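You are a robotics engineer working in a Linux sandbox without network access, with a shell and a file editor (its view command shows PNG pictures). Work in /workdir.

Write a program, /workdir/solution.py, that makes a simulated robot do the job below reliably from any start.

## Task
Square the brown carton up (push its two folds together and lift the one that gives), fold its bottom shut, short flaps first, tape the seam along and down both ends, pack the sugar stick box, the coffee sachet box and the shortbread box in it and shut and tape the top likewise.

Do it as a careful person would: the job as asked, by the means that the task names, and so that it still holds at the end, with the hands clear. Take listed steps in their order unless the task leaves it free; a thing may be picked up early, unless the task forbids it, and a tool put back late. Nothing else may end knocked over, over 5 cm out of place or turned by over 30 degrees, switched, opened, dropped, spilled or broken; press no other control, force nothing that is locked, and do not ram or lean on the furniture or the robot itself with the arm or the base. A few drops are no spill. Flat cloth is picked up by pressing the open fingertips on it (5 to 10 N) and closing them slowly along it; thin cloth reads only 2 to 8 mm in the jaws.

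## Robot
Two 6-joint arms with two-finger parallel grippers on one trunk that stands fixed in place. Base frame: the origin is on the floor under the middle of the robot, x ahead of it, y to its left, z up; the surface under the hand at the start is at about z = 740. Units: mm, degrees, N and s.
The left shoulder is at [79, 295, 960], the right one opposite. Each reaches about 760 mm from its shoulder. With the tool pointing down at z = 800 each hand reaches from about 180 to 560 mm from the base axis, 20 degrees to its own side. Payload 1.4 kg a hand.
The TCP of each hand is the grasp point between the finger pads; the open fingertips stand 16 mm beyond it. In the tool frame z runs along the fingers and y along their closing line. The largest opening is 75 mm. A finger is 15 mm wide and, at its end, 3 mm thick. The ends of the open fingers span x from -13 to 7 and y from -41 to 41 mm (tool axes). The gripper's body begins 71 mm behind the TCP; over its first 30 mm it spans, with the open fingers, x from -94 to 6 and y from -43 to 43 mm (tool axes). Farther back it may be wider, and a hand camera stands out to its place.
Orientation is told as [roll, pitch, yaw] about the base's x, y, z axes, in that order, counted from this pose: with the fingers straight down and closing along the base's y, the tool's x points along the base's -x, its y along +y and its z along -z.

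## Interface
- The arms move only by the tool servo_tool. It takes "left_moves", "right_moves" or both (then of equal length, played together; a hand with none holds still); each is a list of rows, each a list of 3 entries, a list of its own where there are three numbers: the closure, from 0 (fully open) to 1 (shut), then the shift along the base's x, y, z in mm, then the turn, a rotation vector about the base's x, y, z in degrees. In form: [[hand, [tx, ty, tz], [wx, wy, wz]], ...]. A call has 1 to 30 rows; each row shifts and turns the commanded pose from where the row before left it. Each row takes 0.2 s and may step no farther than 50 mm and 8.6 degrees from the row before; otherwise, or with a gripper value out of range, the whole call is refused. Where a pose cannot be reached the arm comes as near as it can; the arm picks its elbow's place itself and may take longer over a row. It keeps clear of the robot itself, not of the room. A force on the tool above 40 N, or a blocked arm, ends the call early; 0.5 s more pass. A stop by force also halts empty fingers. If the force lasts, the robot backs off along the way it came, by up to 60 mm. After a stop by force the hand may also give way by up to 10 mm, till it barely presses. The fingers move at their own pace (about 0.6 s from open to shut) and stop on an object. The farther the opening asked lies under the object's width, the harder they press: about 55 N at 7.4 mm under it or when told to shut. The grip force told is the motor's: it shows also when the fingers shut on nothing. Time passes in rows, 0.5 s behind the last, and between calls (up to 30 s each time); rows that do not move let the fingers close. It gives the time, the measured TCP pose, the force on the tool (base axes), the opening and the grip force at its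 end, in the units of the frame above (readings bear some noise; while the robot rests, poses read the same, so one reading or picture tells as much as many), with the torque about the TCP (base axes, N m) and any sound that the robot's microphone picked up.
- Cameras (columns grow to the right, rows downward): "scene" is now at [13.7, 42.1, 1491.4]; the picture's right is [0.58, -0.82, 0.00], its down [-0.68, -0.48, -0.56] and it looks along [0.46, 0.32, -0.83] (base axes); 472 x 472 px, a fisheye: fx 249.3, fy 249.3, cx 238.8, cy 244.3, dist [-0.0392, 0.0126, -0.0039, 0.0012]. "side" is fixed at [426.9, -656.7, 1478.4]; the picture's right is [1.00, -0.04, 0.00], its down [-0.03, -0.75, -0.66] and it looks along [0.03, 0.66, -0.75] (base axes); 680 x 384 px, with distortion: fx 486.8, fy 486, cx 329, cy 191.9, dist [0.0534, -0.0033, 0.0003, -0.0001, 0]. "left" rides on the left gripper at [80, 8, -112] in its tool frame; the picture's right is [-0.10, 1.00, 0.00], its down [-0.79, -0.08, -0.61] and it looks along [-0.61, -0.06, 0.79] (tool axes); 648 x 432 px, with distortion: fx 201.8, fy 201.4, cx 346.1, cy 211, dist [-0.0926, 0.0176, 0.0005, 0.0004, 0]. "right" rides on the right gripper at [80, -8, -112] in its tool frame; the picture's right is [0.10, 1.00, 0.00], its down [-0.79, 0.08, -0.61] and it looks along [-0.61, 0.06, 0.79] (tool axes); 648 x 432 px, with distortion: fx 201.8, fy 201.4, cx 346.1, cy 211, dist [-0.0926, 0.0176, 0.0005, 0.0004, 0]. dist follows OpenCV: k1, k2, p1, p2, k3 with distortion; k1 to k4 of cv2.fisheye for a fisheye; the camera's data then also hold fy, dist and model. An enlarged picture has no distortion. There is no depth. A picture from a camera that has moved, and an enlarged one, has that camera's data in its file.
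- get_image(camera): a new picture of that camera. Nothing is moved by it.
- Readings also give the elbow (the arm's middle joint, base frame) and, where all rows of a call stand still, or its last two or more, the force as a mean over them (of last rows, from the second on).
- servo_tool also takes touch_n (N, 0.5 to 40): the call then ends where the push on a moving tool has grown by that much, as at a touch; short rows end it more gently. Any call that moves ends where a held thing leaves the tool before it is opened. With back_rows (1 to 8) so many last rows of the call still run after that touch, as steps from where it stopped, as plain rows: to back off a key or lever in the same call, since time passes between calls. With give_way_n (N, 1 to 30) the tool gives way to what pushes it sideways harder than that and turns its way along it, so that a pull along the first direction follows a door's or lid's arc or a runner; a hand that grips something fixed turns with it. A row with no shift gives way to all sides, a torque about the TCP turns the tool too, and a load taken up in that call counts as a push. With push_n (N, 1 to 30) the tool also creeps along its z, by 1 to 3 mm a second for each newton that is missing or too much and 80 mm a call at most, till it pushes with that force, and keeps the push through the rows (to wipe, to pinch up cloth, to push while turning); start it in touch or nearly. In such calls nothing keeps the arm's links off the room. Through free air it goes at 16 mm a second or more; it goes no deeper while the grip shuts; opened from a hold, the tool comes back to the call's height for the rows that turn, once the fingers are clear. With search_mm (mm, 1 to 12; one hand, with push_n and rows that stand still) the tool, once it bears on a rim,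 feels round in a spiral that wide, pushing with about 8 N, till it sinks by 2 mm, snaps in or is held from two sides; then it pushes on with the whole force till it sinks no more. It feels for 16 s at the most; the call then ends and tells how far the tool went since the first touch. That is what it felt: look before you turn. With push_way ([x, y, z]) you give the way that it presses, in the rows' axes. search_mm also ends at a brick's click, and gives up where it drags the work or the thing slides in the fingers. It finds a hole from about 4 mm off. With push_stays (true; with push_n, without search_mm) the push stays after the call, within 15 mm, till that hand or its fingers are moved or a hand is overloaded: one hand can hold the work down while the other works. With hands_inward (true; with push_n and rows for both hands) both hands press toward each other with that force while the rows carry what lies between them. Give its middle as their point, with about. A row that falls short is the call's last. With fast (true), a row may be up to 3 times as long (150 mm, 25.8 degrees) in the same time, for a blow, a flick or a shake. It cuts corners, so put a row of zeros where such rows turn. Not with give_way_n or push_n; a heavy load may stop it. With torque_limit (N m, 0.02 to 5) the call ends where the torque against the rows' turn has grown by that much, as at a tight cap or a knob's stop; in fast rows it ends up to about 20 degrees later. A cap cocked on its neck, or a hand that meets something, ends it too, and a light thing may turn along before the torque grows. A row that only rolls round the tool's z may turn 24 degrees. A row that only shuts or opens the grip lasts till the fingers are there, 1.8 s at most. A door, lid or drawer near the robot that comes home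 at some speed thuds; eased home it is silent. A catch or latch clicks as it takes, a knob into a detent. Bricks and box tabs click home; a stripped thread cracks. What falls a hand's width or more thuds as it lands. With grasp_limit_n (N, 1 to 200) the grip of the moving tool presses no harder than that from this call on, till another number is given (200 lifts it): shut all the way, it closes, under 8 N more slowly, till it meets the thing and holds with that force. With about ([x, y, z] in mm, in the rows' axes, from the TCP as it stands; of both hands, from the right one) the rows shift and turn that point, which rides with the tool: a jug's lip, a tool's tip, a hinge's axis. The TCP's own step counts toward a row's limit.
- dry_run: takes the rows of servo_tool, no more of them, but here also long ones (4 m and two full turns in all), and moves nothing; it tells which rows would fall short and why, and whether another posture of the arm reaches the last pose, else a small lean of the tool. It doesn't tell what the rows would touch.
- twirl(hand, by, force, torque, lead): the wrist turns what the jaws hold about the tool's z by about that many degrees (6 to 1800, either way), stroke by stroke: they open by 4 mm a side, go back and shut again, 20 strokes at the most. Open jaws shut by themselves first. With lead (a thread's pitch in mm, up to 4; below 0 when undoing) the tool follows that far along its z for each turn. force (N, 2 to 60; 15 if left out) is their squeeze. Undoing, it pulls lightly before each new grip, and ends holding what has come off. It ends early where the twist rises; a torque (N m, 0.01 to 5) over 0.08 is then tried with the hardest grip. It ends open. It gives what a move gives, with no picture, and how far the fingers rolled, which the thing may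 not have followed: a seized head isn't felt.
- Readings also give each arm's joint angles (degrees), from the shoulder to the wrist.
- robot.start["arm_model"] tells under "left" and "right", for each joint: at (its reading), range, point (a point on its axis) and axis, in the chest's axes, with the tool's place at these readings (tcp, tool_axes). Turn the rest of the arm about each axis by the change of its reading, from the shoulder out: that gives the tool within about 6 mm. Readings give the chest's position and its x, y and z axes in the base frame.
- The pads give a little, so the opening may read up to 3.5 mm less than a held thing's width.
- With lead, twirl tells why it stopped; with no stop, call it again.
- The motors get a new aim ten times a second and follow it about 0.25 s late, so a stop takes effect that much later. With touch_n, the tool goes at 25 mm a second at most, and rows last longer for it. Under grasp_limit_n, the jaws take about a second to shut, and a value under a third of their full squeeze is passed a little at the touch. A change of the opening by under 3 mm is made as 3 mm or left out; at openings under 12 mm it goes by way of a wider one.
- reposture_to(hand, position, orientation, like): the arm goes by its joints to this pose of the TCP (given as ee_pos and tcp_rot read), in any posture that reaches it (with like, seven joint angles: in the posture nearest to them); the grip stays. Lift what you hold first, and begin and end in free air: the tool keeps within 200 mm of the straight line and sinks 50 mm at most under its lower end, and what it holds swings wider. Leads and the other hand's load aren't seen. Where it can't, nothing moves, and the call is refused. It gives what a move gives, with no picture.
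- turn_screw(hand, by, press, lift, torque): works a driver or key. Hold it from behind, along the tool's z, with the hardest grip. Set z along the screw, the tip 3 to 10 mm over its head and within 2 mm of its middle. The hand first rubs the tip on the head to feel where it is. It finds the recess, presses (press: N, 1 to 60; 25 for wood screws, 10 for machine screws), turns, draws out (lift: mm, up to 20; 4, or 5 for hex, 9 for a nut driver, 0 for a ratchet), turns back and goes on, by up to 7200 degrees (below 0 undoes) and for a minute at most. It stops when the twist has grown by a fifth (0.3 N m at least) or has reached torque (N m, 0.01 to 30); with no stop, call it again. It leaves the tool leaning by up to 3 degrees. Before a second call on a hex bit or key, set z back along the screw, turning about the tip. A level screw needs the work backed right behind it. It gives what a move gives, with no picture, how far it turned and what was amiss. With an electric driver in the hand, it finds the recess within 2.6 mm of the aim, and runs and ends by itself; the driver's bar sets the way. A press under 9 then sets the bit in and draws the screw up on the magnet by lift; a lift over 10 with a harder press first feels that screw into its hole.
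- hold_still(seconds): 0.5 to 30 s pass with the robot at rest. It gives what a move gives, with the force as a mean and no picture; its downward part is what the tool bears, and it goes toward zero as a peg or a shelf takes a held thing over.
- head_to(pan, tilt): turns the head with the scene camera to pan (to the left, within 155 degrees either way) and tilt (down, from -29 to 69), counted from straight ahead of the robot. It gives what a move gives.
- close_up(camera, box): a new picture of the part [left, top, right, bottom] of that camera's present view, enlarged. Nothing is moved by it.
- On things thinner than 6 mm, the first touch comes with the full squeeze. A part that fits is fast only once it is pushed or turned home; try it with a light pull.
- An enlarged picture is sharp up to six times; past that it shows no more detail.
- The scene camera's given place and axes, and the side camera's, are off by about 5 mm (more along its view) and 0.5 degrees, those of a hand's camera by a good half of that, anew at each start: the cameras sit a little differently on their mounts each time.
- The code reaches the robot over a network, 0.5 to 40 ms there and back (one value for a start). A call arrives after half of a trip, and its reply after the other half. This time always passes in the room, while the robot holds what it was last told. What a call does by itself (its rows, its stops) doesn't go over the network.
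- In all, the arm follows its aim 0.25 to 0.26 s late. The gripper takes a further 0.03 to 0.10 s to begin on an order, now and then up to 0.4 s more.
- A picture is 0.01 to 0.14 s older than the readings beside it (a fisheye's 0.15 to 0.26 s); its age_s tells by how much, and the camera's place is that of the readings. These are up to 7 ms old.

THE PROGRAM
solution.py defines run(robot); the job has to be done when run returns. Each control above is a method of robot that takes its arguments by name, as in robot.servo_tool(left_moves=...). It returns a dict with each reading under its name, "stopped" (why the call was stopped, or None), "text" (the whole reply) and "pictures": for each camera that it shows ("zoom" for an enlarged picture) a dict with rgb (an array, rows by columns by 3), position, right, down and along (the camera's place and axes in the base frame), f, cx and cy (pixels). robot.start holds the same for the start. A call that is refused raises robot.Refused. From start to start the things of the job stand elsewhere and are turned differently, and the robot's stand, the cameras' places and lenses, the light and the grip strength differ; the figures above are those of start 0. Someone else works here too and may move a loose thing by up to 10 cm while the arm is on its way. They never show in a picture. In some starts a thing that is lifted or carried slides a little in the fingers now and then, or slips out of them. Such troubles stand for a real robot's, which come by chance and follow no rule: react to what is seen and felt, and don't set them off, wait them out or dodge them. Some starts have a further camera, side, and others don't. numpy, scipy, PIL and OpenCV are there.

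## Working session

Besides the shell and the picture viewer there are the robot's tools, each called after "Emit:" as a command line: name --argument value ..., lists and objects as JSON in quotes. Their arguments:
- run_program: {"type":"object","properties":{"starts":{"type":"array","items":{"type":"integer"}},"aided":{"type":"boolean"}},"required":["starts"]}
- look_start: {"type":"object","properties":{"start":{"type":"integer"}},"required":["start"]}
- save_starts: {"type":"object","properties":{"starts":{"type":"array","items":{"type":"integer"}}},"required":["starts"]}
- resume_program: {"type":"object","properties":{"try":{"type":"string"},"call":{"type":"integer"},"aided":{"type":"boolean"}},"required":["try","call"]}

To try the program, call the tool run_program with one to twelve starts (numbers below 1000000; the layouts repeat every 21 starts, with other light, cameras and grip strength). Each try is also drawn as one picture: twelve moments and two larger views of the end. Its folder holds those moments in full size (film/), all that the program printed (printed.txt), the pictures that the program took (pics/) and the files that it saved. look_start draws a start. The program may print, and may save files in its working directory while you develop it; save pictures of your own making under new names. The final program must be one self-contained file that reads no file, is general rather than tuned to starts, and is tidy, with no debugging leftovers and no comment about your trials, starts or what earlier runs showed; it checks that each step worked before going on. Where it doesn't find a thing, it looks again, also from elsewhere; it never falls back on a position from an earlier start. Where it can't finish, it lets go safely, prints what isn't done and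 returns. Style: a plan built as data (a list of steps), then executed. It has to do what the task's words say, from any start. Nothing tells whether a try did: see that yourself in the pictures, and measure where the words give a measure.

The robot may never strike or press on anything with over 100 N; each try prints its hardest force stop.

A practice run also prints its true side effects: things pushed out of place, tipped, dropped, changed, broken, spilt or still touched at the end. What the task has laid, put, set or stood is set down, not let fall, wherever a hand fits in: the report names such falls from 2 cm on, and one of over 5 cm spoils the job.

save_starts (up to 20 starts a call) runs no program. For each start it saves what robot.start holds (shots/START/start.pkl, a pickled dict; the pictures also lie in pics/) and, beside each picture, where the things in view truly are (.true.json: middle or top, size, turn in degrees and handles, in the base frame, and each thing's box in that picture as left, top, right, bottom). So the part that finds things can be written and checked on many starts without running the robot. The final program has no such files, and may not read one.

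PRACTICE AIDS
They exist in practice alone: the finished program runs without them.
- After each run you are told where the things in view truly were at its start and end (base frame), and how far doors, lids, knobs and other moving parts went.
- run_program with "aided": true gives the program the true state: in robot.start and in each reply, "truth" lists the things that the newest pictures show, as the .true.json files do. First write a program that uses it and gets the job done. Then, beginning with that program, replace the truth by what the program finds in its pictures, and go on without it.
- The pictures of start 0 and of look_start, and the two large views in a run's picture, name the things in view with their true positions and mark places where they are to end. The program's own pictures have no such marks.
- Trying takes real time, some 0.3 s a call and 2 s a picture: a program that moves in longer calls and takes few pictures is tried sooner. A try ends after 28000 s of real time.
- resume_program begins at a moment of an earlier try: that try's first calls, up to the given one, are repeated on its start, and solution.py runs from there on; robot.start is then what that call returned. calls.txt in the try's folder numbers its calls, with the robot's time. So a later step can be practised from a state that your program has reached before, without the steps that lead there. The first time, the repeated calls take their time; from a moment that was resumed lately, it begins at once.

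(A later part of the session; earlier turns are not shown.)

```bash
cd /workdir; wc -l src/*.py; cat src/a_geom.py src/b_arms.py
```

```text
   288 src/a_geom.py
   279 src/b_arms.py
    46 src/c_things.py
   371 src/d_eyes.py
   186 src/dev_hook.py
   904 src/e_job.py
    19 src/f_run.py
  2093 total
"""Square a flat carton up, tape its bottom, pack three boxes in it and tape its top."""
import re
from collections import Counter
from collections.abc import Callable
from contextlib import suppress
from dataclasses import dataclass, field, replace
from functools import cache, cached_property, partial
from itertools import product

import cv2
import numpy as np
from scipy.linalg import block_diag
from scipy.optimize import least_squares, minimize
from scipy.spatial.transform import Rotation

X, Y, Z = np.eye(3)
TABLE = 740.0


class Trouble(Exception):
    """A step did not go as planned."""


class Slipped(Trouble):
    """A held thing left the fingers."""


# ---------------------------------------------------------------- geometry

def cos_sin(degrees):
    return np.cos(np.radians(degrees)), np.sin(np.radians(degrees))


def unit(v):
    return np.asarray(v, float) / np.linalg.norm(v)


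def rot(axis, degrees):
    return cv2.Rodrigues(unit(axis) * np.radians(degrees))[0]


def turn_between(start, end):
    """Rotation vector in degrees that takes one orientation to another."""
    return Rotation.from_matrix(end @ start.T).as_rotvec(degrees=True)


def turned(vector):
    return cv2.Rodrigues(np.radians(np.asarray(vector, float)))[0]


def heading(v):
    return np.degrees(np.arctan2(v[1], v[0]))


def toward(degrees):
    return np.array([*cos_sin(degrees), 0.0])


def wrapped(degrees, period=360):
    return (degrees + period / 2) % period - period / 2


def lookup(x, table):
    """Interpolate the further columns of a table at x in its first column."""
    table = np.array(table, float)
    return [np.interp(x, table[:, 0], column) for column in table.T[1:]]


@cache
def lattice(count):
    return np.stack(np.meshgrid(*[np.linspace(-.5, .5, count)] * 3), -1).reshape(-1, 3)


@dataclass
class Box:
    centre: np.ndarray
    axes: np.ndarray
    size: np.ndarray

    def distance(self, points):
        d = abs((points - self.centre) @ self.axes) - np.asarray(self.size) / 2
        return np.linalg.norm(np.maximum(d, 0), axis=-1) + np.minimum(d.max(-1), 0)

    def points(self, count=2):
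        return self.centre + (lattice(count) * self.size) @ self.axes.T


# ---------------------------------------------------------------- the carton

LENGTH, WIDTH, BOARD, FLAP = 240.0, 170.0, 3.5, 86.0
LONG_HINGE, SHORT_HINGE = 51.0, 47.0
SIDES = ('left', 'right', 'front', 'back')


@dataclass
class Flap:
    hinge: np.ndarray
    up: np.ndarray
    inward: np.ndarray

    def along(self, angle):
        c, s = cos_sin(angle)
        return self.up * c + self.inward * s

    def outward(self, angle):
        c, s = cos_sin(angle)
        return self.up * s - self.inward * c


@dataclass
class Carton:
    """The carton as the robot faces it: a runs to the right, n from front to back, t to the end worked on."""
    x: float
    y: float
    yaw: float
    tip: float = 0.0
    corner: float = 90.0
    floored: bool = False
    flaps: dict = field(default_factory=lambda: dict.fromkeys(SIDES, 0.0))

    @property
    def a(self):
        return toward(self.yaw)

    @cached_property
    def axes(self):
        return rot(self.a, self.tip) @ rot(Z, self.yaw)

    @property
    def n(self):
        return self.axes[:, 1]

    @property
    def t(self):
        return self.axes[:, 2]

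    @property
    def foot(self):
        """How far the carton reaches from its middle toward its other end."""
        return LONG_HINGE + (BOARD / 2 if self.floored else FLAP)

    @cached_property
    def centre(self):
        c, s = cos_sin(self.tip)
        half = WIDTH / 2 * cos_sin(self.corner)[1] + BOARD
        return np.array([self.x, self.y, TABLE + self.foot * abs(c) + half * abs(s)])

    def standing_at(self, point):
        return replace(self, x=point[0], y=point[1])

    def between(self, other, share):
        """This carton, some share of the way to the place of another."""
        return replace(self, **{key: getattr(self, key) * (1 - share) + getattr(other, key) * share for key in ('x', 'y', 'yaw', 'tip')})

    def near(self, other, distance, angle):
        return np.hypot(self.x - other.x, self.y - other.y) < distance and abs(self.yaw - other.yaw) < angle

    def at(self, u=0.0, n=0.0, t=0.0):
        return self.centre + self.axes @ [u, n, t]

    def on_top(self, u=0.0, n=0.0, above=0.0):
        return self.at(u, n, LONG_HINGE + BOARD / 2 + above)

    def tumbled(self):
        """The other ways in which the carton may have come to rest."""
        if self.flaps['back'] == 90 and not self.floored:
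            return [Carton(self.x, self.y, self.yaw, 90, floored=True)]
        if self.corner < 30 or any(self.flaps.values()):
            return []
        bottom_up = Carton(self.x, self.y, self.yaw, flaps=dict.fromkeys(SIDES, 90.0))
        return [replace(self, tip=90 - self.tip)] + [bottom_up] * (self.floored and self.tip == 90)

    def flap(self, side, end=1):
        a, n, t = self.axes.T
        c, s = cos_sin(self.corner)
        across, sign = a * c + n * s, 1 if side in ('right', 'back') else -1
        if side in ('left', 'right'):
            hinge, inward = sign * LENGTH / 2 * a + end * SHORT_HINGE * t, sign * (n * c - a * s)
        else:
            hinge, inward = sign * WIDTH / 2 * across + end * LONG_HINGE * t, -sign * n
        return Flap(self.centre + hinge - inward * BOARD / 2, end * t, inward)

    def tape(self):
        """The corners of the strips of tape that the head camera can see."""
        def strip(start, end):
            return np.array([self.at(u, n, t) for u, t in (start, end) for n in (-24, 24)])

        wall, top = -LENGTH / 2 - BOARD, LONG_HINGE + BOARD / 2
        strips = [strip((wall, -top), (wall, 60 - top))] * self.floored
        return strips + [strip((wall, top), (wall, top - 60)), strip((wall, top), (-wall, top))] * (self.flaps['back'] == 90)

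    def panels(self):
        boxes = []
        for side in SIDES:
            span, half = (WIDTH, SHORT_HINGE) if side in ('left', 'right') else (LENGTH, LONG_HINGE)
            top = self.flap(side)
            hinge = np.cross(top.up, top.inward)
            parts = [(top, 0, -2 * half, span), (top, self.flaps[side], FLAP, span - 6),
                     (self.flap(side, -1), 90 * self.floored, FLAP, span - 6)]
            for flap, angle, reach, breadth in parts:
                along, out = flap.along(angle), flap.outward(angle)
                boxes.append(Box(flap.hinge + along * reach / 2, np.array([hinge, along, out]).T,
                                 np.array([breadth, abs(reach), BOARD])))
        return boxes


# ---------------------------------------------------------------- the hands

DOWN = np.diag([-1.0, 1.0, -1.0])
TIP = np.array([0.0, 0.0, 16.0])
OPEN, PARTED, HALF, SHUT = 0.0, 0.33, 0.5, 1.0
JAWS = 75.0


@dataclass
class Pose:
    """Where a hand is to be, how far shut, and the force and torque it is to exert there."""
    p: np.ndarray
    R: np.ndarray
    grip: float = SHUT
    wrench: np.ndarray = field(default_factory=lambda: np.zeros(6))

    def shifted(self, by):
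        return replace(self, p=self.p + by)

    def moved(self, twist):
        return replace(self, p=self.p + twist[:3], R=turned(twist[3:]) @ self.R)

    def backed(self, by):
        return self.shifted(-by * self.R[:, 2])

    def gripping(self, grip):
        return replace(self, grip=grip)

    def pushing(self, force, at=TIP):
        return replace(self, wrench=self.wrench + np.r_[force, np.cross(self.R @ at / 1000, force)])

    def relaxed(self):
        return replace(self, wrench=np.zeros(6))


def pointing(z, x):
    z = unit(z)
    x = unit(x - z * (x @ z))
    return np.c_[x, np.cross(z, x), z]


def tilted(direction, tilt, roll=0.0):
    """Fingers tilted from straight down toward a heading, then rolled about themselves."""
    return rot(Z, direction) @ rot(Y, -tilt) @ DOWN @ rot(Z, roll)


def placed(point, R, spot=TIP, grip=SHUT):
    """The pose that has a spot of the hand at a point."""
    return Pose(point - R @ spot, R, grip)


def finger_outline(lengths):
    share = (16 - np.array(lengths, float)) / 81
    return np.array([[x, y, 16 - 81 * k] for k in share for x in (-8 - 86 * k, 7 - k) for y in (-3 - 6 * k, 3 + 6 * k)])


FINGERS = finger_outline(np.linspace(16, -40, 29))
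FINGERTIP = finger_outline([16, 10])


def touching(point, direction, R):
    """Shut fingertips just touching a surface at a point, coming along a direction."""
    pose = placed(point, R, np.array([0, 0, 13.0]))
    return pose.shifted(-direction * ((pose.p + FINGERTIP @ R.T - point) @ direction).max())


def pinching(flap, angle, offset, slant, radius=62):
    """Jaws astride a flap, offset along its hinge and slanted along it (a vector as long as the angle)."""
    c, s = cos_sin(np.linalg.norm(slant))
    along, way = flap.along(angle), unit(slant)
    return Pose(flap.hinge + radius * along + offset, pointing(way * s - along * c, -way * c - along * s))


def pressing(flap, angle, radius, offset, R, force=0.0, gap=0.0, grip=SHUT):
    """Fingers on the outside of a flap; the force is that which it would take near the flap's rim."""
    along, out = flap.along(angle), flap.outward(angle)
    pose = placed(flap.hinge + radius * along + offset, R, TIP, grip)
    outline = FINGERS + np.sign(FINGERS) * Y * JAWS * (1 - grip) / 2
    points = pose.p + outline @ R.T - flap.hinge
    heights = np.where(points @ along < FLAP, points @ out, np.inf)
    first = heights.argmin()
    return pose.shifted(out * (1 + gap - heights[first])).pushing(-out * force * 72 / (points[first] @ along), outline[first])


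# ---------------------------------------------------------------- the arms

JOINT_LOW = np.array([-148, -88, 14, -88, 2, -118.0])
JOINT_HIGH = np.array([173, 118, 175, 88, 178, 118.0])
JOINT_STIFFNESS = np.array([80, 80, 80, 15, 12, 10.0])
UPPER_ARM, FOREARM, WRIST_LINK = 264.0, np.array([245.0, 0.0, 60.0]), 74.0
WRIST_TO_TCP = np.array([44.0, 0.0, 166.3])
FLANGE = np.array([[0, 0, 1.0], [0, 1, 0], [-1, 0, 0]])
SHELF = Box(np.array([0, 0, 835.0]), np.eye(3), np.array([310, 1000, 44]))
NO_BALLS = np.zeros((1, 4))
TABLE_TOP = Box(np.array([700, 0, TABLE - 50]), np.eye(3), np.array([1040, 3000, 100]))


def likeness(q, others):
    """How alike the errors of an arm are at some joint angles and at others."""
    return np.exp(-.5 * (((q - others) / [45, 65, 65, 50, 80, 130]) ** 2).sum(-1))


class Arm:
    """Kinematics, errors, softness and bulk of one arm, and what it was last told."""

    def __init__(self, side):
        self.side, self.sign = side, -1 if side == 'left' else 1
        self.base = np.array([60, -300.0 * self.sign, 960])
        self.pose = self.aim = None
        self.offsets, self.postures, self.bumps = np.zeros(6), np.zeros((1, 6)), np.zeros((1, 6))
        self.unload()

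    def unload(self):
        self.load, self.weight, self.mass_centre = np.zeros((0, 4)), 0.0, np.zeros(3)

    def chain(self, q):
        """The TCP's place and axes as they are read, and each joint's place and axis."""
        R = rot(Z, self.sign * q[0])
        places, axes = [self.base, self.base + R @ [20, 0, 0]], [self.sign * Z] + [R[:, 1]] * 3
        for angle, link in ((q[1], UPPER_ARM * Z), (q[2] - 90, FOREARM), (q[3], WRIST_LINK * X)):
            R = R @ rot(Y, angle)
            places.append(places[-1] + R @ link)
        axes.append(-self.sign * R[:, 2])
        R = R @ rot(Z, -self.sign * (q[4] - 90))
        axes.append(self.sign * R[:, 0])
        R = R @ rot(X, self.sign * q[5]) @ FLANGE
        return places[-1] + R @ WRIST_TO_TCP, R, np.array(places + places[-1:]), np.array(axes)

    def jacobian(self, q):
        """The TCP's shift and turn for a degree of each joint."""
        p, _, places, axes = self.chain(q)
        return np.c_[np.radians(np.cross(axes, p - places)), axes].T

    def learn(self, postures, errors, spreads):
        """Model the hand's errors, measured at some postures, as offsets of the joints and a smooth rest."""
        self.postures, rest = np.array(postures), np.repeat([25, .8], 3)
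        J = np.concatenate([self.jacobian(q) for q in postures])
        spread = 3 * J @ J.T + np.kron(likeness(self.postures[:, None], self.postures), np.diag(rest)) + block_diag(*spreads)
        weights = np.linalg.solve(spread, np.ravel(errors))
        self.offsets, self.bumps = 3 * J.T @ weights, weights.reshape(-1, 6) * rest

    def error(self, q):
        """The shift and turn from where the hand is read to where it truly is."""
        return self.jacobian(q) @ self.offsets + likeness(q, self.postures) @ self.bumps

    def pose_at(self, q, grip):
        return Pose(*self.chain(q)[:2], grip).moved(self.error(q))

    def joints(self, pose):
        """Joint angles that truly give a pose."""
        q = self.inverse(pose)
        for _ in range(2):
            q = self.inverse(pose.moved(-self.error(q)))
        return q

    def inverse(self, pose):
        """Joint angles at which a pose is read; beyond reach, the elbow's angle falls below its range."""
        wrist = pose.p - pose.R @ WRIST_TO_TCP - self.base
        swing = heading(wrist)
        M = rot(Z, -swing) @ pose.R @ FLANGE.T
        pitch = wrapped(np.degrees(np.arctan2(-M[2, 0], M[0, 0])) - 60) + 60
        c, s = cos_sin(pitch)
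        out, up = np.hypot(*wrist[:2]) - 20 - WRIST_LINK * c, wrist[2] + WRIST_LINK * s
        fore, span = np.linalg.norm(FOREARM), np.hypot(out, up)
        bend = np.arccos(np.clip((span ** 2 - UPPER_ARM ** 2 - fore ** 2) / (2 * UPPER_ARM * fore), -1, 1))
        lift = np.degrees(np.arctan2(out, up) - np.arctan2(fore * np.sin(bend), UPPER_ARM + fore * np.cos(bend)))
        elbow = np.degrees(bend + np.arctan2(FOREARM[2], FOREARM[0])) - max(0.0, span - UPPER_ARM - fore)
        return np.array([self.sign * swing, lift, elbow, pitch + 90 - lift - elbow,
                         90 - self.sign * np.degrees(np.arcsin(np.clip(M[1, 0], -1, 1))),
                         self.sign * np.degrees(np.arctan2(-M[1, 2], M[1, 1]))])

    def margin(self, pose):
        """Degrees left to the nearest joint limit."""
        q = self.joints(pose)
        return np.minimum(q - JOINT_LOW, JOINT_HIGH - q).min()

    def command(self, pose):
        """The aim beyond a pose that makes the soft joints exert the pose's wrench there."""
        q = self.joints(pose)
        if self.margin(pose) < 0:
            raise Trouble(f'the {self.side} hand cannot reach {pose.p.round()}')
        torque = np.r_[np.degrees(pose.wrench[:3]) / 1000, pose.wrench[3:]] @ self.jacobian(q)
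        q = np.clip(q + np.degrees(torque / JOINT_STIFFNESS), JOINT_LOW + 1, JOINT_HIGH - 1)
        return Pose(*self.chain(q)[:2], pose.grip)

    def firmly(self, pose, direction, most=22.0, stretch=88.0):
        """A pose that pushes as hard as the arm can without counting as blocked."""
        give = np.linalg.norm(self.command(pose.pushing(10 * direction)).p - self.command(pose).p) / 10
        return pose.pushing(direction * min(most, stretch / give))

    def bearing(self, pose):
        return pose.pushing(self.weight * Z, self.mass_centre)

    def eased(self, pose, spot=np.zeros(3), spare=8.0):
        """The pose, tilted outward about a spot of the hand as far as it takes to reach it."""
        axis = np.cross(pose.p - self.base, Z)
        options = [placed(pose.p + pose.R @ spot, rot(axis, tilt) @ pose.R, spot, pose.grip) for tilt in range(0, 60, 2)]
        return next((option for option in options if self.margin(option) > spare), pose)

    def balls(self, q, grip):
        """Balls (x, y, z, radius) that cover the hand, its load and the arm."""
        pose, places = self.pose_at(q, grip), self.chain(q)[2]
        half = JAWS * (1 - grip) / 2
        finger = [(0, 1, 9, 8), (-8, 3, -8, 13), (-4, 4, -33, 12), (-35, 6, -33, 19), (-4, 4, -58, 12),
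                  (-45, 5, -58, 21), (-80, 3, -60, 13)]
        hand = [(x, side * (half + y), z, r) for x, y, z, r in finger for side in (-1, 1)]
        hand += [(x, y, -86, 20) for x in (-78, -44, -10) for y in (-27, 0, 27)]
        hand += [(-44, 0, -130, 33), (88, -8 * self.sign, -122, 21), (35, 0, -130, 14)]
        hand = np.r_[np.array(hand, float), self.load]
        elbow, bend, wrist = places[2:5]
        links = [(*wrist, 45), (*bend, 45)] + [(*(bend + (elbow - bend) * k), 42) for k in (.25, .5, .75, 1)]
        return np.r_[np.c_[pose.p + hand[:, :3] @ pose.R.T, hand[:, 3]], links]

    def clearance(self, path, grip, boxes, others):
        """Least gap between the arm at each of some joint angles and boxes or other balls."""
        balls = np.array([self.balls(q, grip) for q in path])
        centres, radii = balls[..., :3], balls[..., 3]
        offset = centres - self.base
        column = np.hypot(np.maximum(np.hypot(offset[..., 0], offset[..., 1]) - 62, 0), np.maximum(offset[..., 2] - 30, 0))
        gaps = [column] + [box.distance(centres) for box in [SHELF, TABLE_TOP, *boxes]]
        gaps.append((np.linalg.norm(centres[:, :, None] - others[:, :3], axis=-1) - others[:, 3]).min(-1) - 25)
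        return (np.min(gaps, 0) - radii).min(1)


def joint_line(start, end, step=4.0):
    return np.linspace(start, end, int(abs((end - start) * [2, 2, 1.5, 1, 1, .7]).max() / step) + 2)


def find_route(start, end, clear):
    """Joint angles from start to end, by a few random detours if the direct way is not clear."""
    if clear(start, end):
        return [start, end]
    random = np.random.default_rng(0)
    trees = [[[start]], [[end]]]
    for attempt in range(600):
        grown, other = trees[attempt % 2], trees[1 - attempt % 2]
        branch = grown[random.integers(len(grown)) if attempt % 4 > 1 else 0]
        aim = other[0][0] if random.random() < .5 else branch[-1]
        via = branch[-1] + (aim - branch[-1]) * random.random() + random.normal(size=6) * random.uniform(4, 25)
        via = np.clip(via, JOINT_LOW + 8, JOINT_HIGH - 8)
        if not clear(branch[-1], via):
            continue
        grown.append(branch + [via])
        for meeting in sorted(other, key=lambda b: np.linalg.norm(b[-1] - via))[:2]:
            if clear(via, meeting[-1]):
                route = (grown[-1] + meeting[::-1])[::1 if attempt % 2 == 0 else -1]
                for i in range(len(route) - 2, 0, -1):
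                    if clear(route[i - 1], route[i + 1]):
                        del route[i]
                return route
    return None


class Body:
    """Moves the two arms and keeps the latest readings."""

    def __init__(self, robot):
        self.robot, self.reading, self.sounds = robot, robot.start, ''
        self.left, self.right = self.arms = Arm('left'), Arm('right')
        for arm in self.arms:
            self.resync(arm, 1 - self.opening(arm) / JAWS)

    def call(self, name, **arguments):
        try:
            reply = getattr(self.robot, name)(**arguments)
        except self.robot.Refused as refusal:
            raise Trouble(f'{name} was refused ({refusal})') from None
        if 'left_ee_pos' in reply:
            self.reading = reply
        self.sounds += ''.join(line for line in reply['text'].split('\n') if 'heard' in line)
        return reply

    def opening(self, arm):
        return self.reading[arm.side + '_grip_width']

    def read(self, arm):
        R = Rotation.from_euler('xyz', self.reading[arm.side + '_tcp_rot'], degrees=True).as_matrix() @ DOWN
        return Pose(np.array(self.reading[arm.side + '_ee_pos'], float), R, 1 - self.opening(arm) / JAWS)

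    def measured(self, arm):
        hand = self.read(arm)
        return hand.moved(arm.error(arm.inverse(hand)))

    def balls(self):
        return np.concatenate([arm.balls(arm.inverse(self.read(arm)), self.read(arm).grip) for arm in self.arms])

    def resync(self, arm, grip):
        grip = float(np.clip(grip, 0, 1))
        arm.pose, arm.aim = self.measured(arm).gripping(grip), self.read(arm).gripping(grip)

    def wait(self, seconds):
        self.call('hold_still', seconds=seconds)

    def play(self, paths, step, turn, options):
        """Play the lists of poses in paths together; gives why it ended early, if it did, and at which pose."""
        rows, aims, stage = {arm: [] for arm in paths}, {arm: [arm.aim] for arm in paths}, []
        for i in range(max(map(len, paths.values()))):
            goals = {arm: arm.command(path[min(i, len(path) - 1)]) for arm, path in paths.items()}
            steps = {arm: (goal.p - aims[arm][-1].p, turn_between(aims[arm][-1].R, goal.R)) for arm, goal in goals.items()}
            count = int(max(max(np.linalg.norm(d) / step, np.linalg.norm(w) / turn) for d, w in steps.values())) + 1
            stage += [i] * count
            for arm, (d, w) in steps.items():
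                for _ in range(count):
                    rows[arm].append([float(goals[arm].grip), (d / count).tolist(), (w / count).tolist()])
                    aims[arm].append(Pose(aims[arm][-1].p + d / count, turned(w / count) @ aims[arm][-1].R, goals[arm].grip))
        for first in range(0, len(stage), 30):
            reply = self.call('servo_tool', **{arm.side + '_moves': rows[arm][first:first + 30] for arm in paths}, **options)
            row = re.search(r'row (\d+)', reply['stopped'] or '')
            last = min(first + (int(row[1]) if row else 30), len(stage))
            for arm in paths:
                arm.aim = aims[arm][last]
            if reply['stopped'] or 'out of reach' in reply['text']:
                for arm in self.arms if reply['stopped'] else paths:
                    self.resync(arm, arm.aim.grip)
                return reply['stopped'] or 'a pose was out of reach', stage[last - 1]
        for arm, path in paths.items():
            arm.pose = path[-1]
        return None, None

    def move(self, paths, step=20.0, turn=7.0, **options):
        """Lead arms through their lists of poses, going on once, more slowly, after a stop.

        A stop relaxes both arms, so an idle one has to take up its push again."""
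        idle = {arm: [arm.pose] for arm in self.arms if arm not in paths and arm.pose.wrench.any()}
        for pace in (step, step * .6):
            reason, stage = self.play(paths, pace, turn, options)
            if not reason:
                return
            if idle:
                self.play(idle, 20, 7, {})
            if 'left the tool' in reason:
                raise Slipped('the held thing has left the fingers')
            paths = {arm: path[min(stage + ('reach' in reason), len(path) - 1):] for arm, path in paths.items()}
        raise Trouble(reason)

    def go(self, arm, *path, **options):
        self.move({arm: path}, **options)

    def route(self, arm, goal, boxes):
        """Poses that take an arm to a goal clear of the boxes and of the other arm."""
        other = self.arms[arm is self.left]
        others = np.r_[other.balls(other.inverse(other.aim), other.aim.grip), other.balls(other.joints(other.pose), other.aim.grip)]
        start, end = arm.joints(arm.pose), arm.joints(goal)
        if arm.margin(goal) < 0:
            raise Trouble(f'the {arm.side} hand cannot reach {goal.p.round()}')
        grip = min(arm.pose.grip, goal.grip)
        at_start, at_end = arm.clearance([start, end], grip, boxes, others)

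        def clear(a, b):
            line = joint_line(a, b)
            need = np.minimum(at_start - 2 + abs(line - start).max(1) / 2, at_end - 2 + abs(line - end).max(1) / 2)
            return (arm.clearance(line, grip, boxes, others) > np.minimum(need, 22)).all()

        corners = find_route(start, end, clear)
        if corners is None:
            raise Trouble(f'no clear way for the {arm.side} hand')
        poses = [arm.pose_at(q, goal.grip) for a, b in zip(corners, corners[1:]) for q in joint_line(a, b, 7)[1:]]
        return [arm.bearing(pose) for pose in poses]

    def travel(self, arm, goal, boxes):
        self.go(arm, *self.route(arm, goal, boxes), step=35, turn=8.4)
```

```bash
cd /workdir; cat src/c_things.py; sed -n 1,330p src/e_job.py
```

```text
# ---------------------------------------------------------------- the goods and the tape gun

GOODS = {'sugar stick box': (125, 52, 36), 'coffee sachet box': (115, 54, 40), 'shortbread box': (135, 50, 34)}
GOODS_WEIGHT = 2.2
GUN_SIZE = np.array([307, 125, 58.0])
GUN_GRIP, GUN_ROLL, GUN_ROLLER, GUN_MASS = np.array([[-45, -19, 0], [37, 9.5, 0], [141.5, -50.5, 0], [30, 0, -3]])
GUN_WEIGHT, ROLLER_RADIUS = 4.0, 12.0
GUN_BALLS = np.array([(37 + 26 * c, 9.5 + 26 * s, 0, 32) for c, s in map(cos_sin, range(0, 360, 60))]
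                     + [(u, -19, 0, 17) for u in (-138, -108, -78)] + [(130, -40, 0, 28), (100, -30, 0, 30)])
FROM_BEHIND = rot(Y, -40) @ DOWN
FROM_AHEAD = rot(Y, -15) @ pointing(-Z, X)


def on_table(x, y, yaw, size):
    return Box(np.array([x, y, TABLE + size[2] / 2]), rot(Z, yaw), np.array(size, float))


def place_of(box):
    return [*box.centre[:2], heading(box.axes[:, 0])]


def gun_outline(centre, axes):
    """The roll, the tape from it round the roller, and the handle."""
    def drum(u, v, radius):
        return np.array([[u + radius * c, v + radius * s, w] for c, s in map(cos_sin, range(0, 360, 18)) for w in (-24, 28)])

    handle = Box(np.array([-88, -19, 0]), np.eye(3), np.array([130, 20, 28]))
    return [centre + part @ axes.T for part in (drum(*GUN_ROLL[:2], 53), np.r_[drum(*GUN_ROLLER[:2], 12), drum(48, -42, 1)], handle.points())]


def gun_grasp(gun, hold):
    return Pose(gun.centre + gun.axes @ GUN_GRIP, gun.axes @ hold)


def in_hand(points, hold):
    """Points of the gun in the axes of the hand that holds it."""
    return (points - GUN_GRIP) @ hold


def hanging(draw, lean):
    """The gun's axes, roller down, with its handle leaning toward the way it is drawn."""
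    c, s = cos_sin(lean)
    u, v = -Z * c - draw * s, Z * s - draw * c
    return np.c_[u, v, np.cross(u, v)]


# ---------------------------------------------------------------- the job

def close_to(pose, other, distance=10.0, angle=5.0):
    return np.linalg.norm(pose.p - other.p) < distance and np.linalg.norm(turn_between(pose.R, other.R)) < angle


def wedge(carton, pitch, lean):
    """Fingers coming down from over the carton's left end, closing across it."""
    return rot(carton.a, pitch) @ rot(carton.n, -lean) @ pointing(-Z, -carton.a)


def on_left_flap(carton, angle, force=0.0, gap=0.0):
    radius, pitch, lean, swing = lookup(angle, [(30, 69, 16, 38, 16), (60, 65, 14, 38, 12), (90, 62, 8, 35, 5), (120, 64, 2, 30, 0), (150, 70, 0, 26, 0)])
    return pressing(carton.flap('left'), angle, radius, 0 * Z, rot(Z, swing) @ wedge(carton, pitch, lean), force, gap, 0.75)


def on_right_flap(carton, angle, force=0.0, gap=0.0):
    direction, tilt, roll = lookup(angle, [(10, 78, 26, -62), (98, 100, 18, -75)])
    return pressing(carton.flap('right'), angle, 62, 46 * carton.n, tilted(carton.yaw + direction, tilt, roll), force, gap)


def on_front_flap(carton, angle, force=0.0, gap=0.0):
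    return pressing(carton.flap('front'), angle, np.interp(angle, (30, 90), (66, 58)), 60 * carton.a, tilted(carton.yaw + 115, 42), force, gap)


def on_back_flap(carton, angle, force=0.0, gap=0.0):
    """Parted jaws, the farther finger on the back flap and the nearer one over the front flap."""
    flap, spot = carton.flap('back'), np.array([0, 26, 14.0])
    point = flap.hinge - 75 * carton.a + 61 * flap.along(angle) + (4 + gap) * flap.outward(angle)
    return placed(point, wedge(carton, -8, 44), spot, PARTED).pushing(-flap.outward(angle) * force * 72 / 61, spot)


def over_both_flaps(carton, pitch=0.0):
    return placed(carton.on_top(-75, 0, 6), wedge(carton, pitch, 42), grip=PARTED)


def by_long_flap(carton, side, angle=0.0):
    return pinching(carton.flap(side), angle, -103 * carton.a, 68 * carton.a, 65)


def by_handle(carton, angle=0.0):
    """The grasp on the back flap by which the open carton is held and carried."""
    return pinching(carton.flap('back'), angle, -30 * carton.a, 50 * carton.a, 68)


def by_right_flap(carton, angle=0.0):
    return pinching(carton.flap('right'), angle, 0 * Z, 35 * carton.n)


def box_grasp(box, way, lean):
    """Jaws across a box, the fingers leaning along it, one way or the other."""
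    along = way * box.axes[:, 0]
    R = rot(np.cross(Z, along), -lean) @ pointing(-Z, -along)
    return Pose(box.centre + (box.size[2] / 2 - 8) * Z - 8 * along, R, OPEN)


def dragging(arm, point, force=0 * Z):
    """One fingertip of the parted jaws on top of a thing, the arm stretched as need be."""
    R, spot = tilted(heading(point - arm.base), 25, -55 * arm.sign), TIP + [0, 17 * arm.sign, 0]
    return arm.eased(placed(point, R, spot, 0.6), spot, 12).pushing(force, spot)


def towing(box, way, direction):
    """The path of a fingertip that tows a box by one end. It swings round gently, as a pull across the box would tip it."""
    axis = heading(way * box.axes[:, 0])
    swing = np.clip(wrapped(direction - axis), -45, 45)
    points = [box.centre + box.axes @ [way * (box.size[0] / 2 - 26), -way * swing / 5, box.size[2] / 2]]
    for _ in range(10):
        swing = np.clip(wrapped(direction - axis), -45, 45)
        points.append(points[-1] + 20 * toward(axis + swing))
        axis += swing / 4
    return points


# where the carton stands to be folded and packed, where to be taped, and where it lies to be stood up
FOLDING_PLACE, TAPING_PLACE, LYING_PLACE = Carton(440, -80, -42), Carton(440, -80, -35), Carton(466, -77, -45, 90)
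# how far the roller lies across the seam from where the joints tell, by the gun's lean
WRIST_GIVE = [(-22, -8), (12, 0), (35, 3), (54, 9)]
FACING = -8
# joint angles, like those of the job, at which each hand's camera is shown the things on the table
POSTURES = {
    'left': [(45, 65, 30, 75, 90, 40), (20, 40, 80, 40, 85, -15), (15, 30, 100, 25, 50, 5), (35, 25, 105, 15, 70, 70),
             (60, 15, 130, -30, 110, 90), (55, 20, 105, 35, 110, 40), (40, 20, 115, 10, 105, 10), (45, 25, 105, 15, 105, -45),
             (40, 5, 145, -25, 110, -5), (65, -5, 160, -25, 130, -65), (35, -10, 135, 15, 105, 15), (30, 0, 145, -15, 90, 25)],
    'right': [(-35, 40, 85, 60, 70, 80), (5, 20, 110, 25, 95, -30), (20, 25, 100, 40, 100, 0), (30, 30, 100, 0, 75, -20),
              (85, 5, 145, -40, 150, 65), (30, 40, 75, 55, 60, -100), (25, 30, 100, 45, 40, -95), (20, 35, 90, 40, 50, -55),
              (0, 40, 70, 65, 100, -65), (-20, 35, 80, 60, 60, -55), (-25, 45, 80, 30, 40, -45), (-35, 40, 85, 30, 45, -105)]}
BRACE = 0.85
PACKING_LEAN = 22
LEANS = (PACKING_LEAN, 30, 42, 6)
# where each box goes: across the carton, how far the hand leans off the wall, and on which other box
PACKING = {'sugar stick box': (37, 8, None), 'coffee sachet box': (-33, -7, None), 'shortbread box': (-30, -4, 'coffee sachet box')}


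class Job:
    def __init__(self, robot):
        self.body = Body(robot)
        self.left, self.right = self.body.arms
        self.go, self.move = self.body.go, self.body.move
        self.eyes = Eyes(self.body)
        self.room = self.carton = self.gun = self.gun_home = self.gun_hold = self.gun_in_hand = self.box_in_hand = None
        self.goods, self.packed, self.strokes = {}, {}, 0
        self.offset = self.trim = 0 * Z

    # ------------------------------------------------------------ looking and getting there

    def obstacles(self):
        things = [self.gun, *self.goods.values(), *(self.room.fixtures if self.room else [])]
        return [box for box in things if box is not None] + (self.carton.panels() if self.carton else [])

    def travel(self, arm, goal):
        self.body.travel(arm, goal, self.obstacles())

    def park(self, *arms):
        for arm in arms or self.body.arms:
            goal = Pose(np.array([260, -520.0 * arm.sign, 980]), tilted(-25 * arm.sign, 25), OPEN)
            if not close_to(arm.pose, goal):
                self.travel(arm, goal)

    def gripping(self, arm):
        return arm.aim.grip == SHUT and self.body.opening(arm) > 1.2

    def idle(self, arm):
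        return not arm.pose.wrench.any() and not self.gripping(arm)

    def search(self, what, see, known):
        """What a look finds. Failing that, look all over the table and from elsewhere, idle hands out of the way."""
        thing = see(not known)
        for pan in (FACING, FACING + 25, FACING - 25):
            if thing is not None:
                return thing
            for arm in filter(self.idle, self.body.arms):
                self.park(arm)
            self.eyes.face(pan)
            thing = see(True)
            if pan != FACING:
                self.eyes.face(FACING)
        if thing is None:
            raise Trouble(f'the {what} is not to be seen')
        return thing

    def see_carton(self):
        self.carton = self.search('carton', partial(self.eyes.carton, self.carton), self.carton)
        return self.carton

    def see_gun(self):
        self.gun = self.search('tape gun', partial(self.eyes.gun, self.gun), self.gun)
        return self.gun

    def see_goods(self):
        guesses = {name: self.goods.get(name) for name in GOODS if name not in self.packed}
        self.goods = self.search(' or '.join(guesses), partial(self.eyes.goods, guesses, self.carton), all(guesses.values()))
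        return self.goods

    def see_things(self):
        return np.array([thing.centre for thing in (self.see_carton(), *self.see_goods().values(), self.see_gun())])

    def approach(self, see, poses):
        """Bring hands to their poses by a thing, and follow it if it has been moved meanwhile."""
        for _ in range(5):
            thing = see()
            behind = {arm: pose for arm, pose in poses(thing).items() if not close_to(arm.pose, pose, 15, 7)}
            if not behind:
                return thing
            for arm, pose in behind.items():
                self.travel(arm, pose)
        raise Trouble('the thing does not stay in its place')

    def rise(self, arm):
        """Lift a hand that is in or by the carton straight up over its flaps."""
        if self.carton and np.linalg.norm((arm.pose.p - self.carton.centre)[:2]) < 170:
            self.go(arm, arm.eased(arm.pose.shifted(max(0, self.carton.centre[2] + 175 - arm.pose.p[2]) * Z)))

    def let_go(self):
        """Put down what the hands hold, and take them clear."""
        for arm in self.body.arms[::-1]:
            pose, push = self.body.measured(arm).gripping(arm.aim.grip), arm.pose.wrench[:3]
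            if self.body.opening(arm) < 12:
                arm.unload()
            with suppress(Trouble):
                if len(arm.load):
                    self.go(arm, arm.bearing(pose), arm.bearing(arm.eased(pose.shifted(70 * Z))))
                elif self.gripping(arm):
                    self.go(arm, pose, *[pose.gripping(HALF)] * 2, arm.eased(pose.gripping(HALF).backed(70)))
                else:
                    self.go(arm, pose, arm.eased(pose.shifted(-70 * unit(push)) if push.any() else pose.backed(70)))
                self.rise(arm)
            if len(arm.load):
                with suppress(Trouble):
                    self.rest_gun() if arm is self.right else self.put_box(*self.box_in_hand)
        for arm in self.body.arms:
            with suppress(Trouble):
                self.park(arm)

    def together(self, stages, **options):
        """Lead both hands through stages, each of which has a pose for either."""
        self.move({arm: [stage[arm] for stage in stages] for arm in self.body.arms}, **options)

    def settle(self, arm, pose):
        """Correct the aim until the hand has really got to a pose; gives the correction."""
        shift = np.zeros(3)
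        for _ in range(3):
            self.go(arm, pose.shifted(shift), step=12)
            error = pose.p - self.body.measured(arm).p
            if np.linalg.norm(error) < 4:
                break
            if np.linalg.norm(error) > 30:
                raise Trouble(f'the {arm.side} hand is held back')
            shift = shift + error
        return shift

    # ------------------------------------------------------------ holding flaps

    def shut_on_flap(self, arm, *path):
        try:
            self.go(arm, *path, grasp_limit_n=200)
        except Slipped:
            self.go(arm, path[-1], step=10)
        if not 1.2 < self.body.opening(arm) < 6:
            raise Trouble(f'the {arm.side} hand has not got the flap (jaws at {self.body.opening(arm)} mm)')

    def take_flap(self, arm, pose):
        self.go(arm, pose.backed(70).gripping(OPEN), pose.gripping(OPEN))
        self.shut_on_flap(arm, pose.gripping(HALF), pose)

    def leave_flap(self, arm, back=80):
        pose = arm.pose.relaxed().gripping(0.55)
        self.go(arm, arm.pose.relaxed(), pose, pose, pose.backed(back))

    def bend(self, arm, grasp, start, end):
        self.go(arm, *[grasp(angle) for angle in np.linspace(start, end, 6)[1:]], turn=4.5)

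    def crease(self, side, start):
        """Bend the long flap in the left hand so far in, and for so long, that it stays half shut."""
        grasp = partial(by_long_flap, self.carton, side)
        self.bend(self.left, grasp, start, 66)
        self.carton.flaps[side] = 37.0
        self.body.wait(10)
        self.bend(self.left, grasp, 66, 38)
        self.leave_flap(self.left, 75)

    def push_flap(self, arm, touch, start, end, brace=BRACE):
        """Push a flap over as hard as it takes, while the other hand holds the carton against a share of the push."""
        base = self.body.arms[arm is self.left]
        holding, shift, extra = base.pose, 0 * Z, 0.0
        rest = self.body.measured(base).p
        self.go(arm, touch(start, 0, 4), step=8)
        for angle in np.linspace(start, end, round((end - start) / 12) + 1):
            for _ in range(3):
                pose = touch(angle, np.interp(angle - start, (0, 12 + start / 2, 45, 120), (3.5, 8.5, 8.5, 5)) + extra)
                against = holding.pushing(-brace * pose.wrench[:3] * [1, 1, 0], holding.R.T @ (pose.p + pose.R @ TIP - holding.p))
                self.move({arm: [pose.shifted(shift)], base: [against]}, step=10)
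                lag = pose.p - self.body.measured(arm).p + self.body.measured(base).p - rest
                push = unit(pose.wrench[:3])
                behind = lag @ push
                if np.linalg.norm(lag - min(behind, 0) * push) > 35:
                    raise Trouble('the flap is stuck')
                extra = np.clip(extra + behind / 6, -2, 5) if angle > start else 0.0
                shift = 0.8 * shift + 0.5 * (lag - behind * push)
                if behind < 8:
                    break
        self.go(base, holding)
        return shift

    # ------------------------------------------------------------ steps

    def survey(self):
        self.park()
        self.eyes.face(FACING)
        self.eyes.learn_wood()
        self.eyes.calibrate()
        self.room = self.eyes.room()
        self.see_things()

    def calibrate_hand(self, side):
        """Learn where a hand truly is from what its camera shows in many postures."""
        body, arm = self.body, getattr(self, side)
        views, hands, before = [], [], self.see_things()
        for posture in np.array(POSTURES[side], float):
            if arm.clearance([posture], OPEN, self.obstacles(), NO_BALLS)[0] > 25:
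                self.travel(arm, arm.pose_at(posture, OPEN))
                body.wait(.5)
                views.append(self.eyes.hand_view(arm))
                hands.append(body.read(arm))
        self.park(arm)
        if np.linalg.norm(self.see_things() - before, axis=1).max() > 8:
            raise Trouble('a thing has been moved meanwhile')
        fit = self.eyes.calibrate_hand(arm, views, hands, self.carton, self.goods, self.gun)
        print('   hand', side, len(views), round(fit, 2), arm.offsets, np.linalg.norm([arm.error(q)[:3] for q in arm.postures], axis=1).round())
        body.resync(arm, OPEN)
        if fit < .6:
            raise Trouble(f'the {side} hand sees the things elsewhere than the head does')

    def best_grasp(self, box, leans, others):
        """The way and lean at which the left hand takes a box best, or None."""
        left, rated = self.left, []
        for way, lean in ((way, lean) for lean in leans for way in (1, -1)):
            pose = box_grasp(box, way, lean)
            reach = min(left.margin(pose.shifted(height * Z)) for height in (0, 70))
            if reach > 6:
                room = left.clearance([left.joints(pose)], OPEN, others, NO_BALLS)[0]
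                rated.append((min(reach, 20) + 3 * min(room, 6) - abs(lean - PACKING_LEAN) / 10, room, way, lean))
        return max(rated)[2:] if rated and max(rated)[1] > -6 else None

    def others(self, name):
        return [box for box in self.obstacles() if box is not self.goods[name]]

    def squaring_place(self):
        """The nearest place of the flat carton at which both hands have room to square it up."""
        carton, nearest = self.carton, max(415, self.room.front + 100)
        return replace(carton, x=np.clip(carton.x, nearest, 450),
                       y=np.clip(carton.y, -240, -195), yaw=np.clip(carton.yaw, -80, -76))

    def work_space(self):
        """Boxes that cover the table where the carton is going to be handled, and where goods are to be towed."""
        carton, boxes = self.carton, []
        for box in self.goods.values():
            if self.best_grasp(box, LEANS, []) is None:
                way = heading(self.left.base - box.centre)
                boxes.append(on_table(*(box.centre + 100 * toward(way))[:2], way, (200, 130, 100)))
        if carton.corner < 60:
            place = self.squaring_place()
            stages = [carton.between(place, k) for k in (0, .5, 1)]
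            boxes += [on_table(stage.x, stage.y, stage.yaw, (LENGTH + WIDTH + 20, 290, 100)) for stage in stages]
            boxes.append(on_table(*place.at(-LENGTH)[:2], place.yaw, (90, 110, 100)))
            carton = place.standing_at(place.at(-WIDTH / 2 - 14))
        stages = [carton.between(FOLDING_PLACE, k) for k in (0, .5, 1)]
        return boxes + [on_table(stage.x, stage.y, stage.yaw, (LENGTH + 50, 280, 100)) for stage in stages]
```

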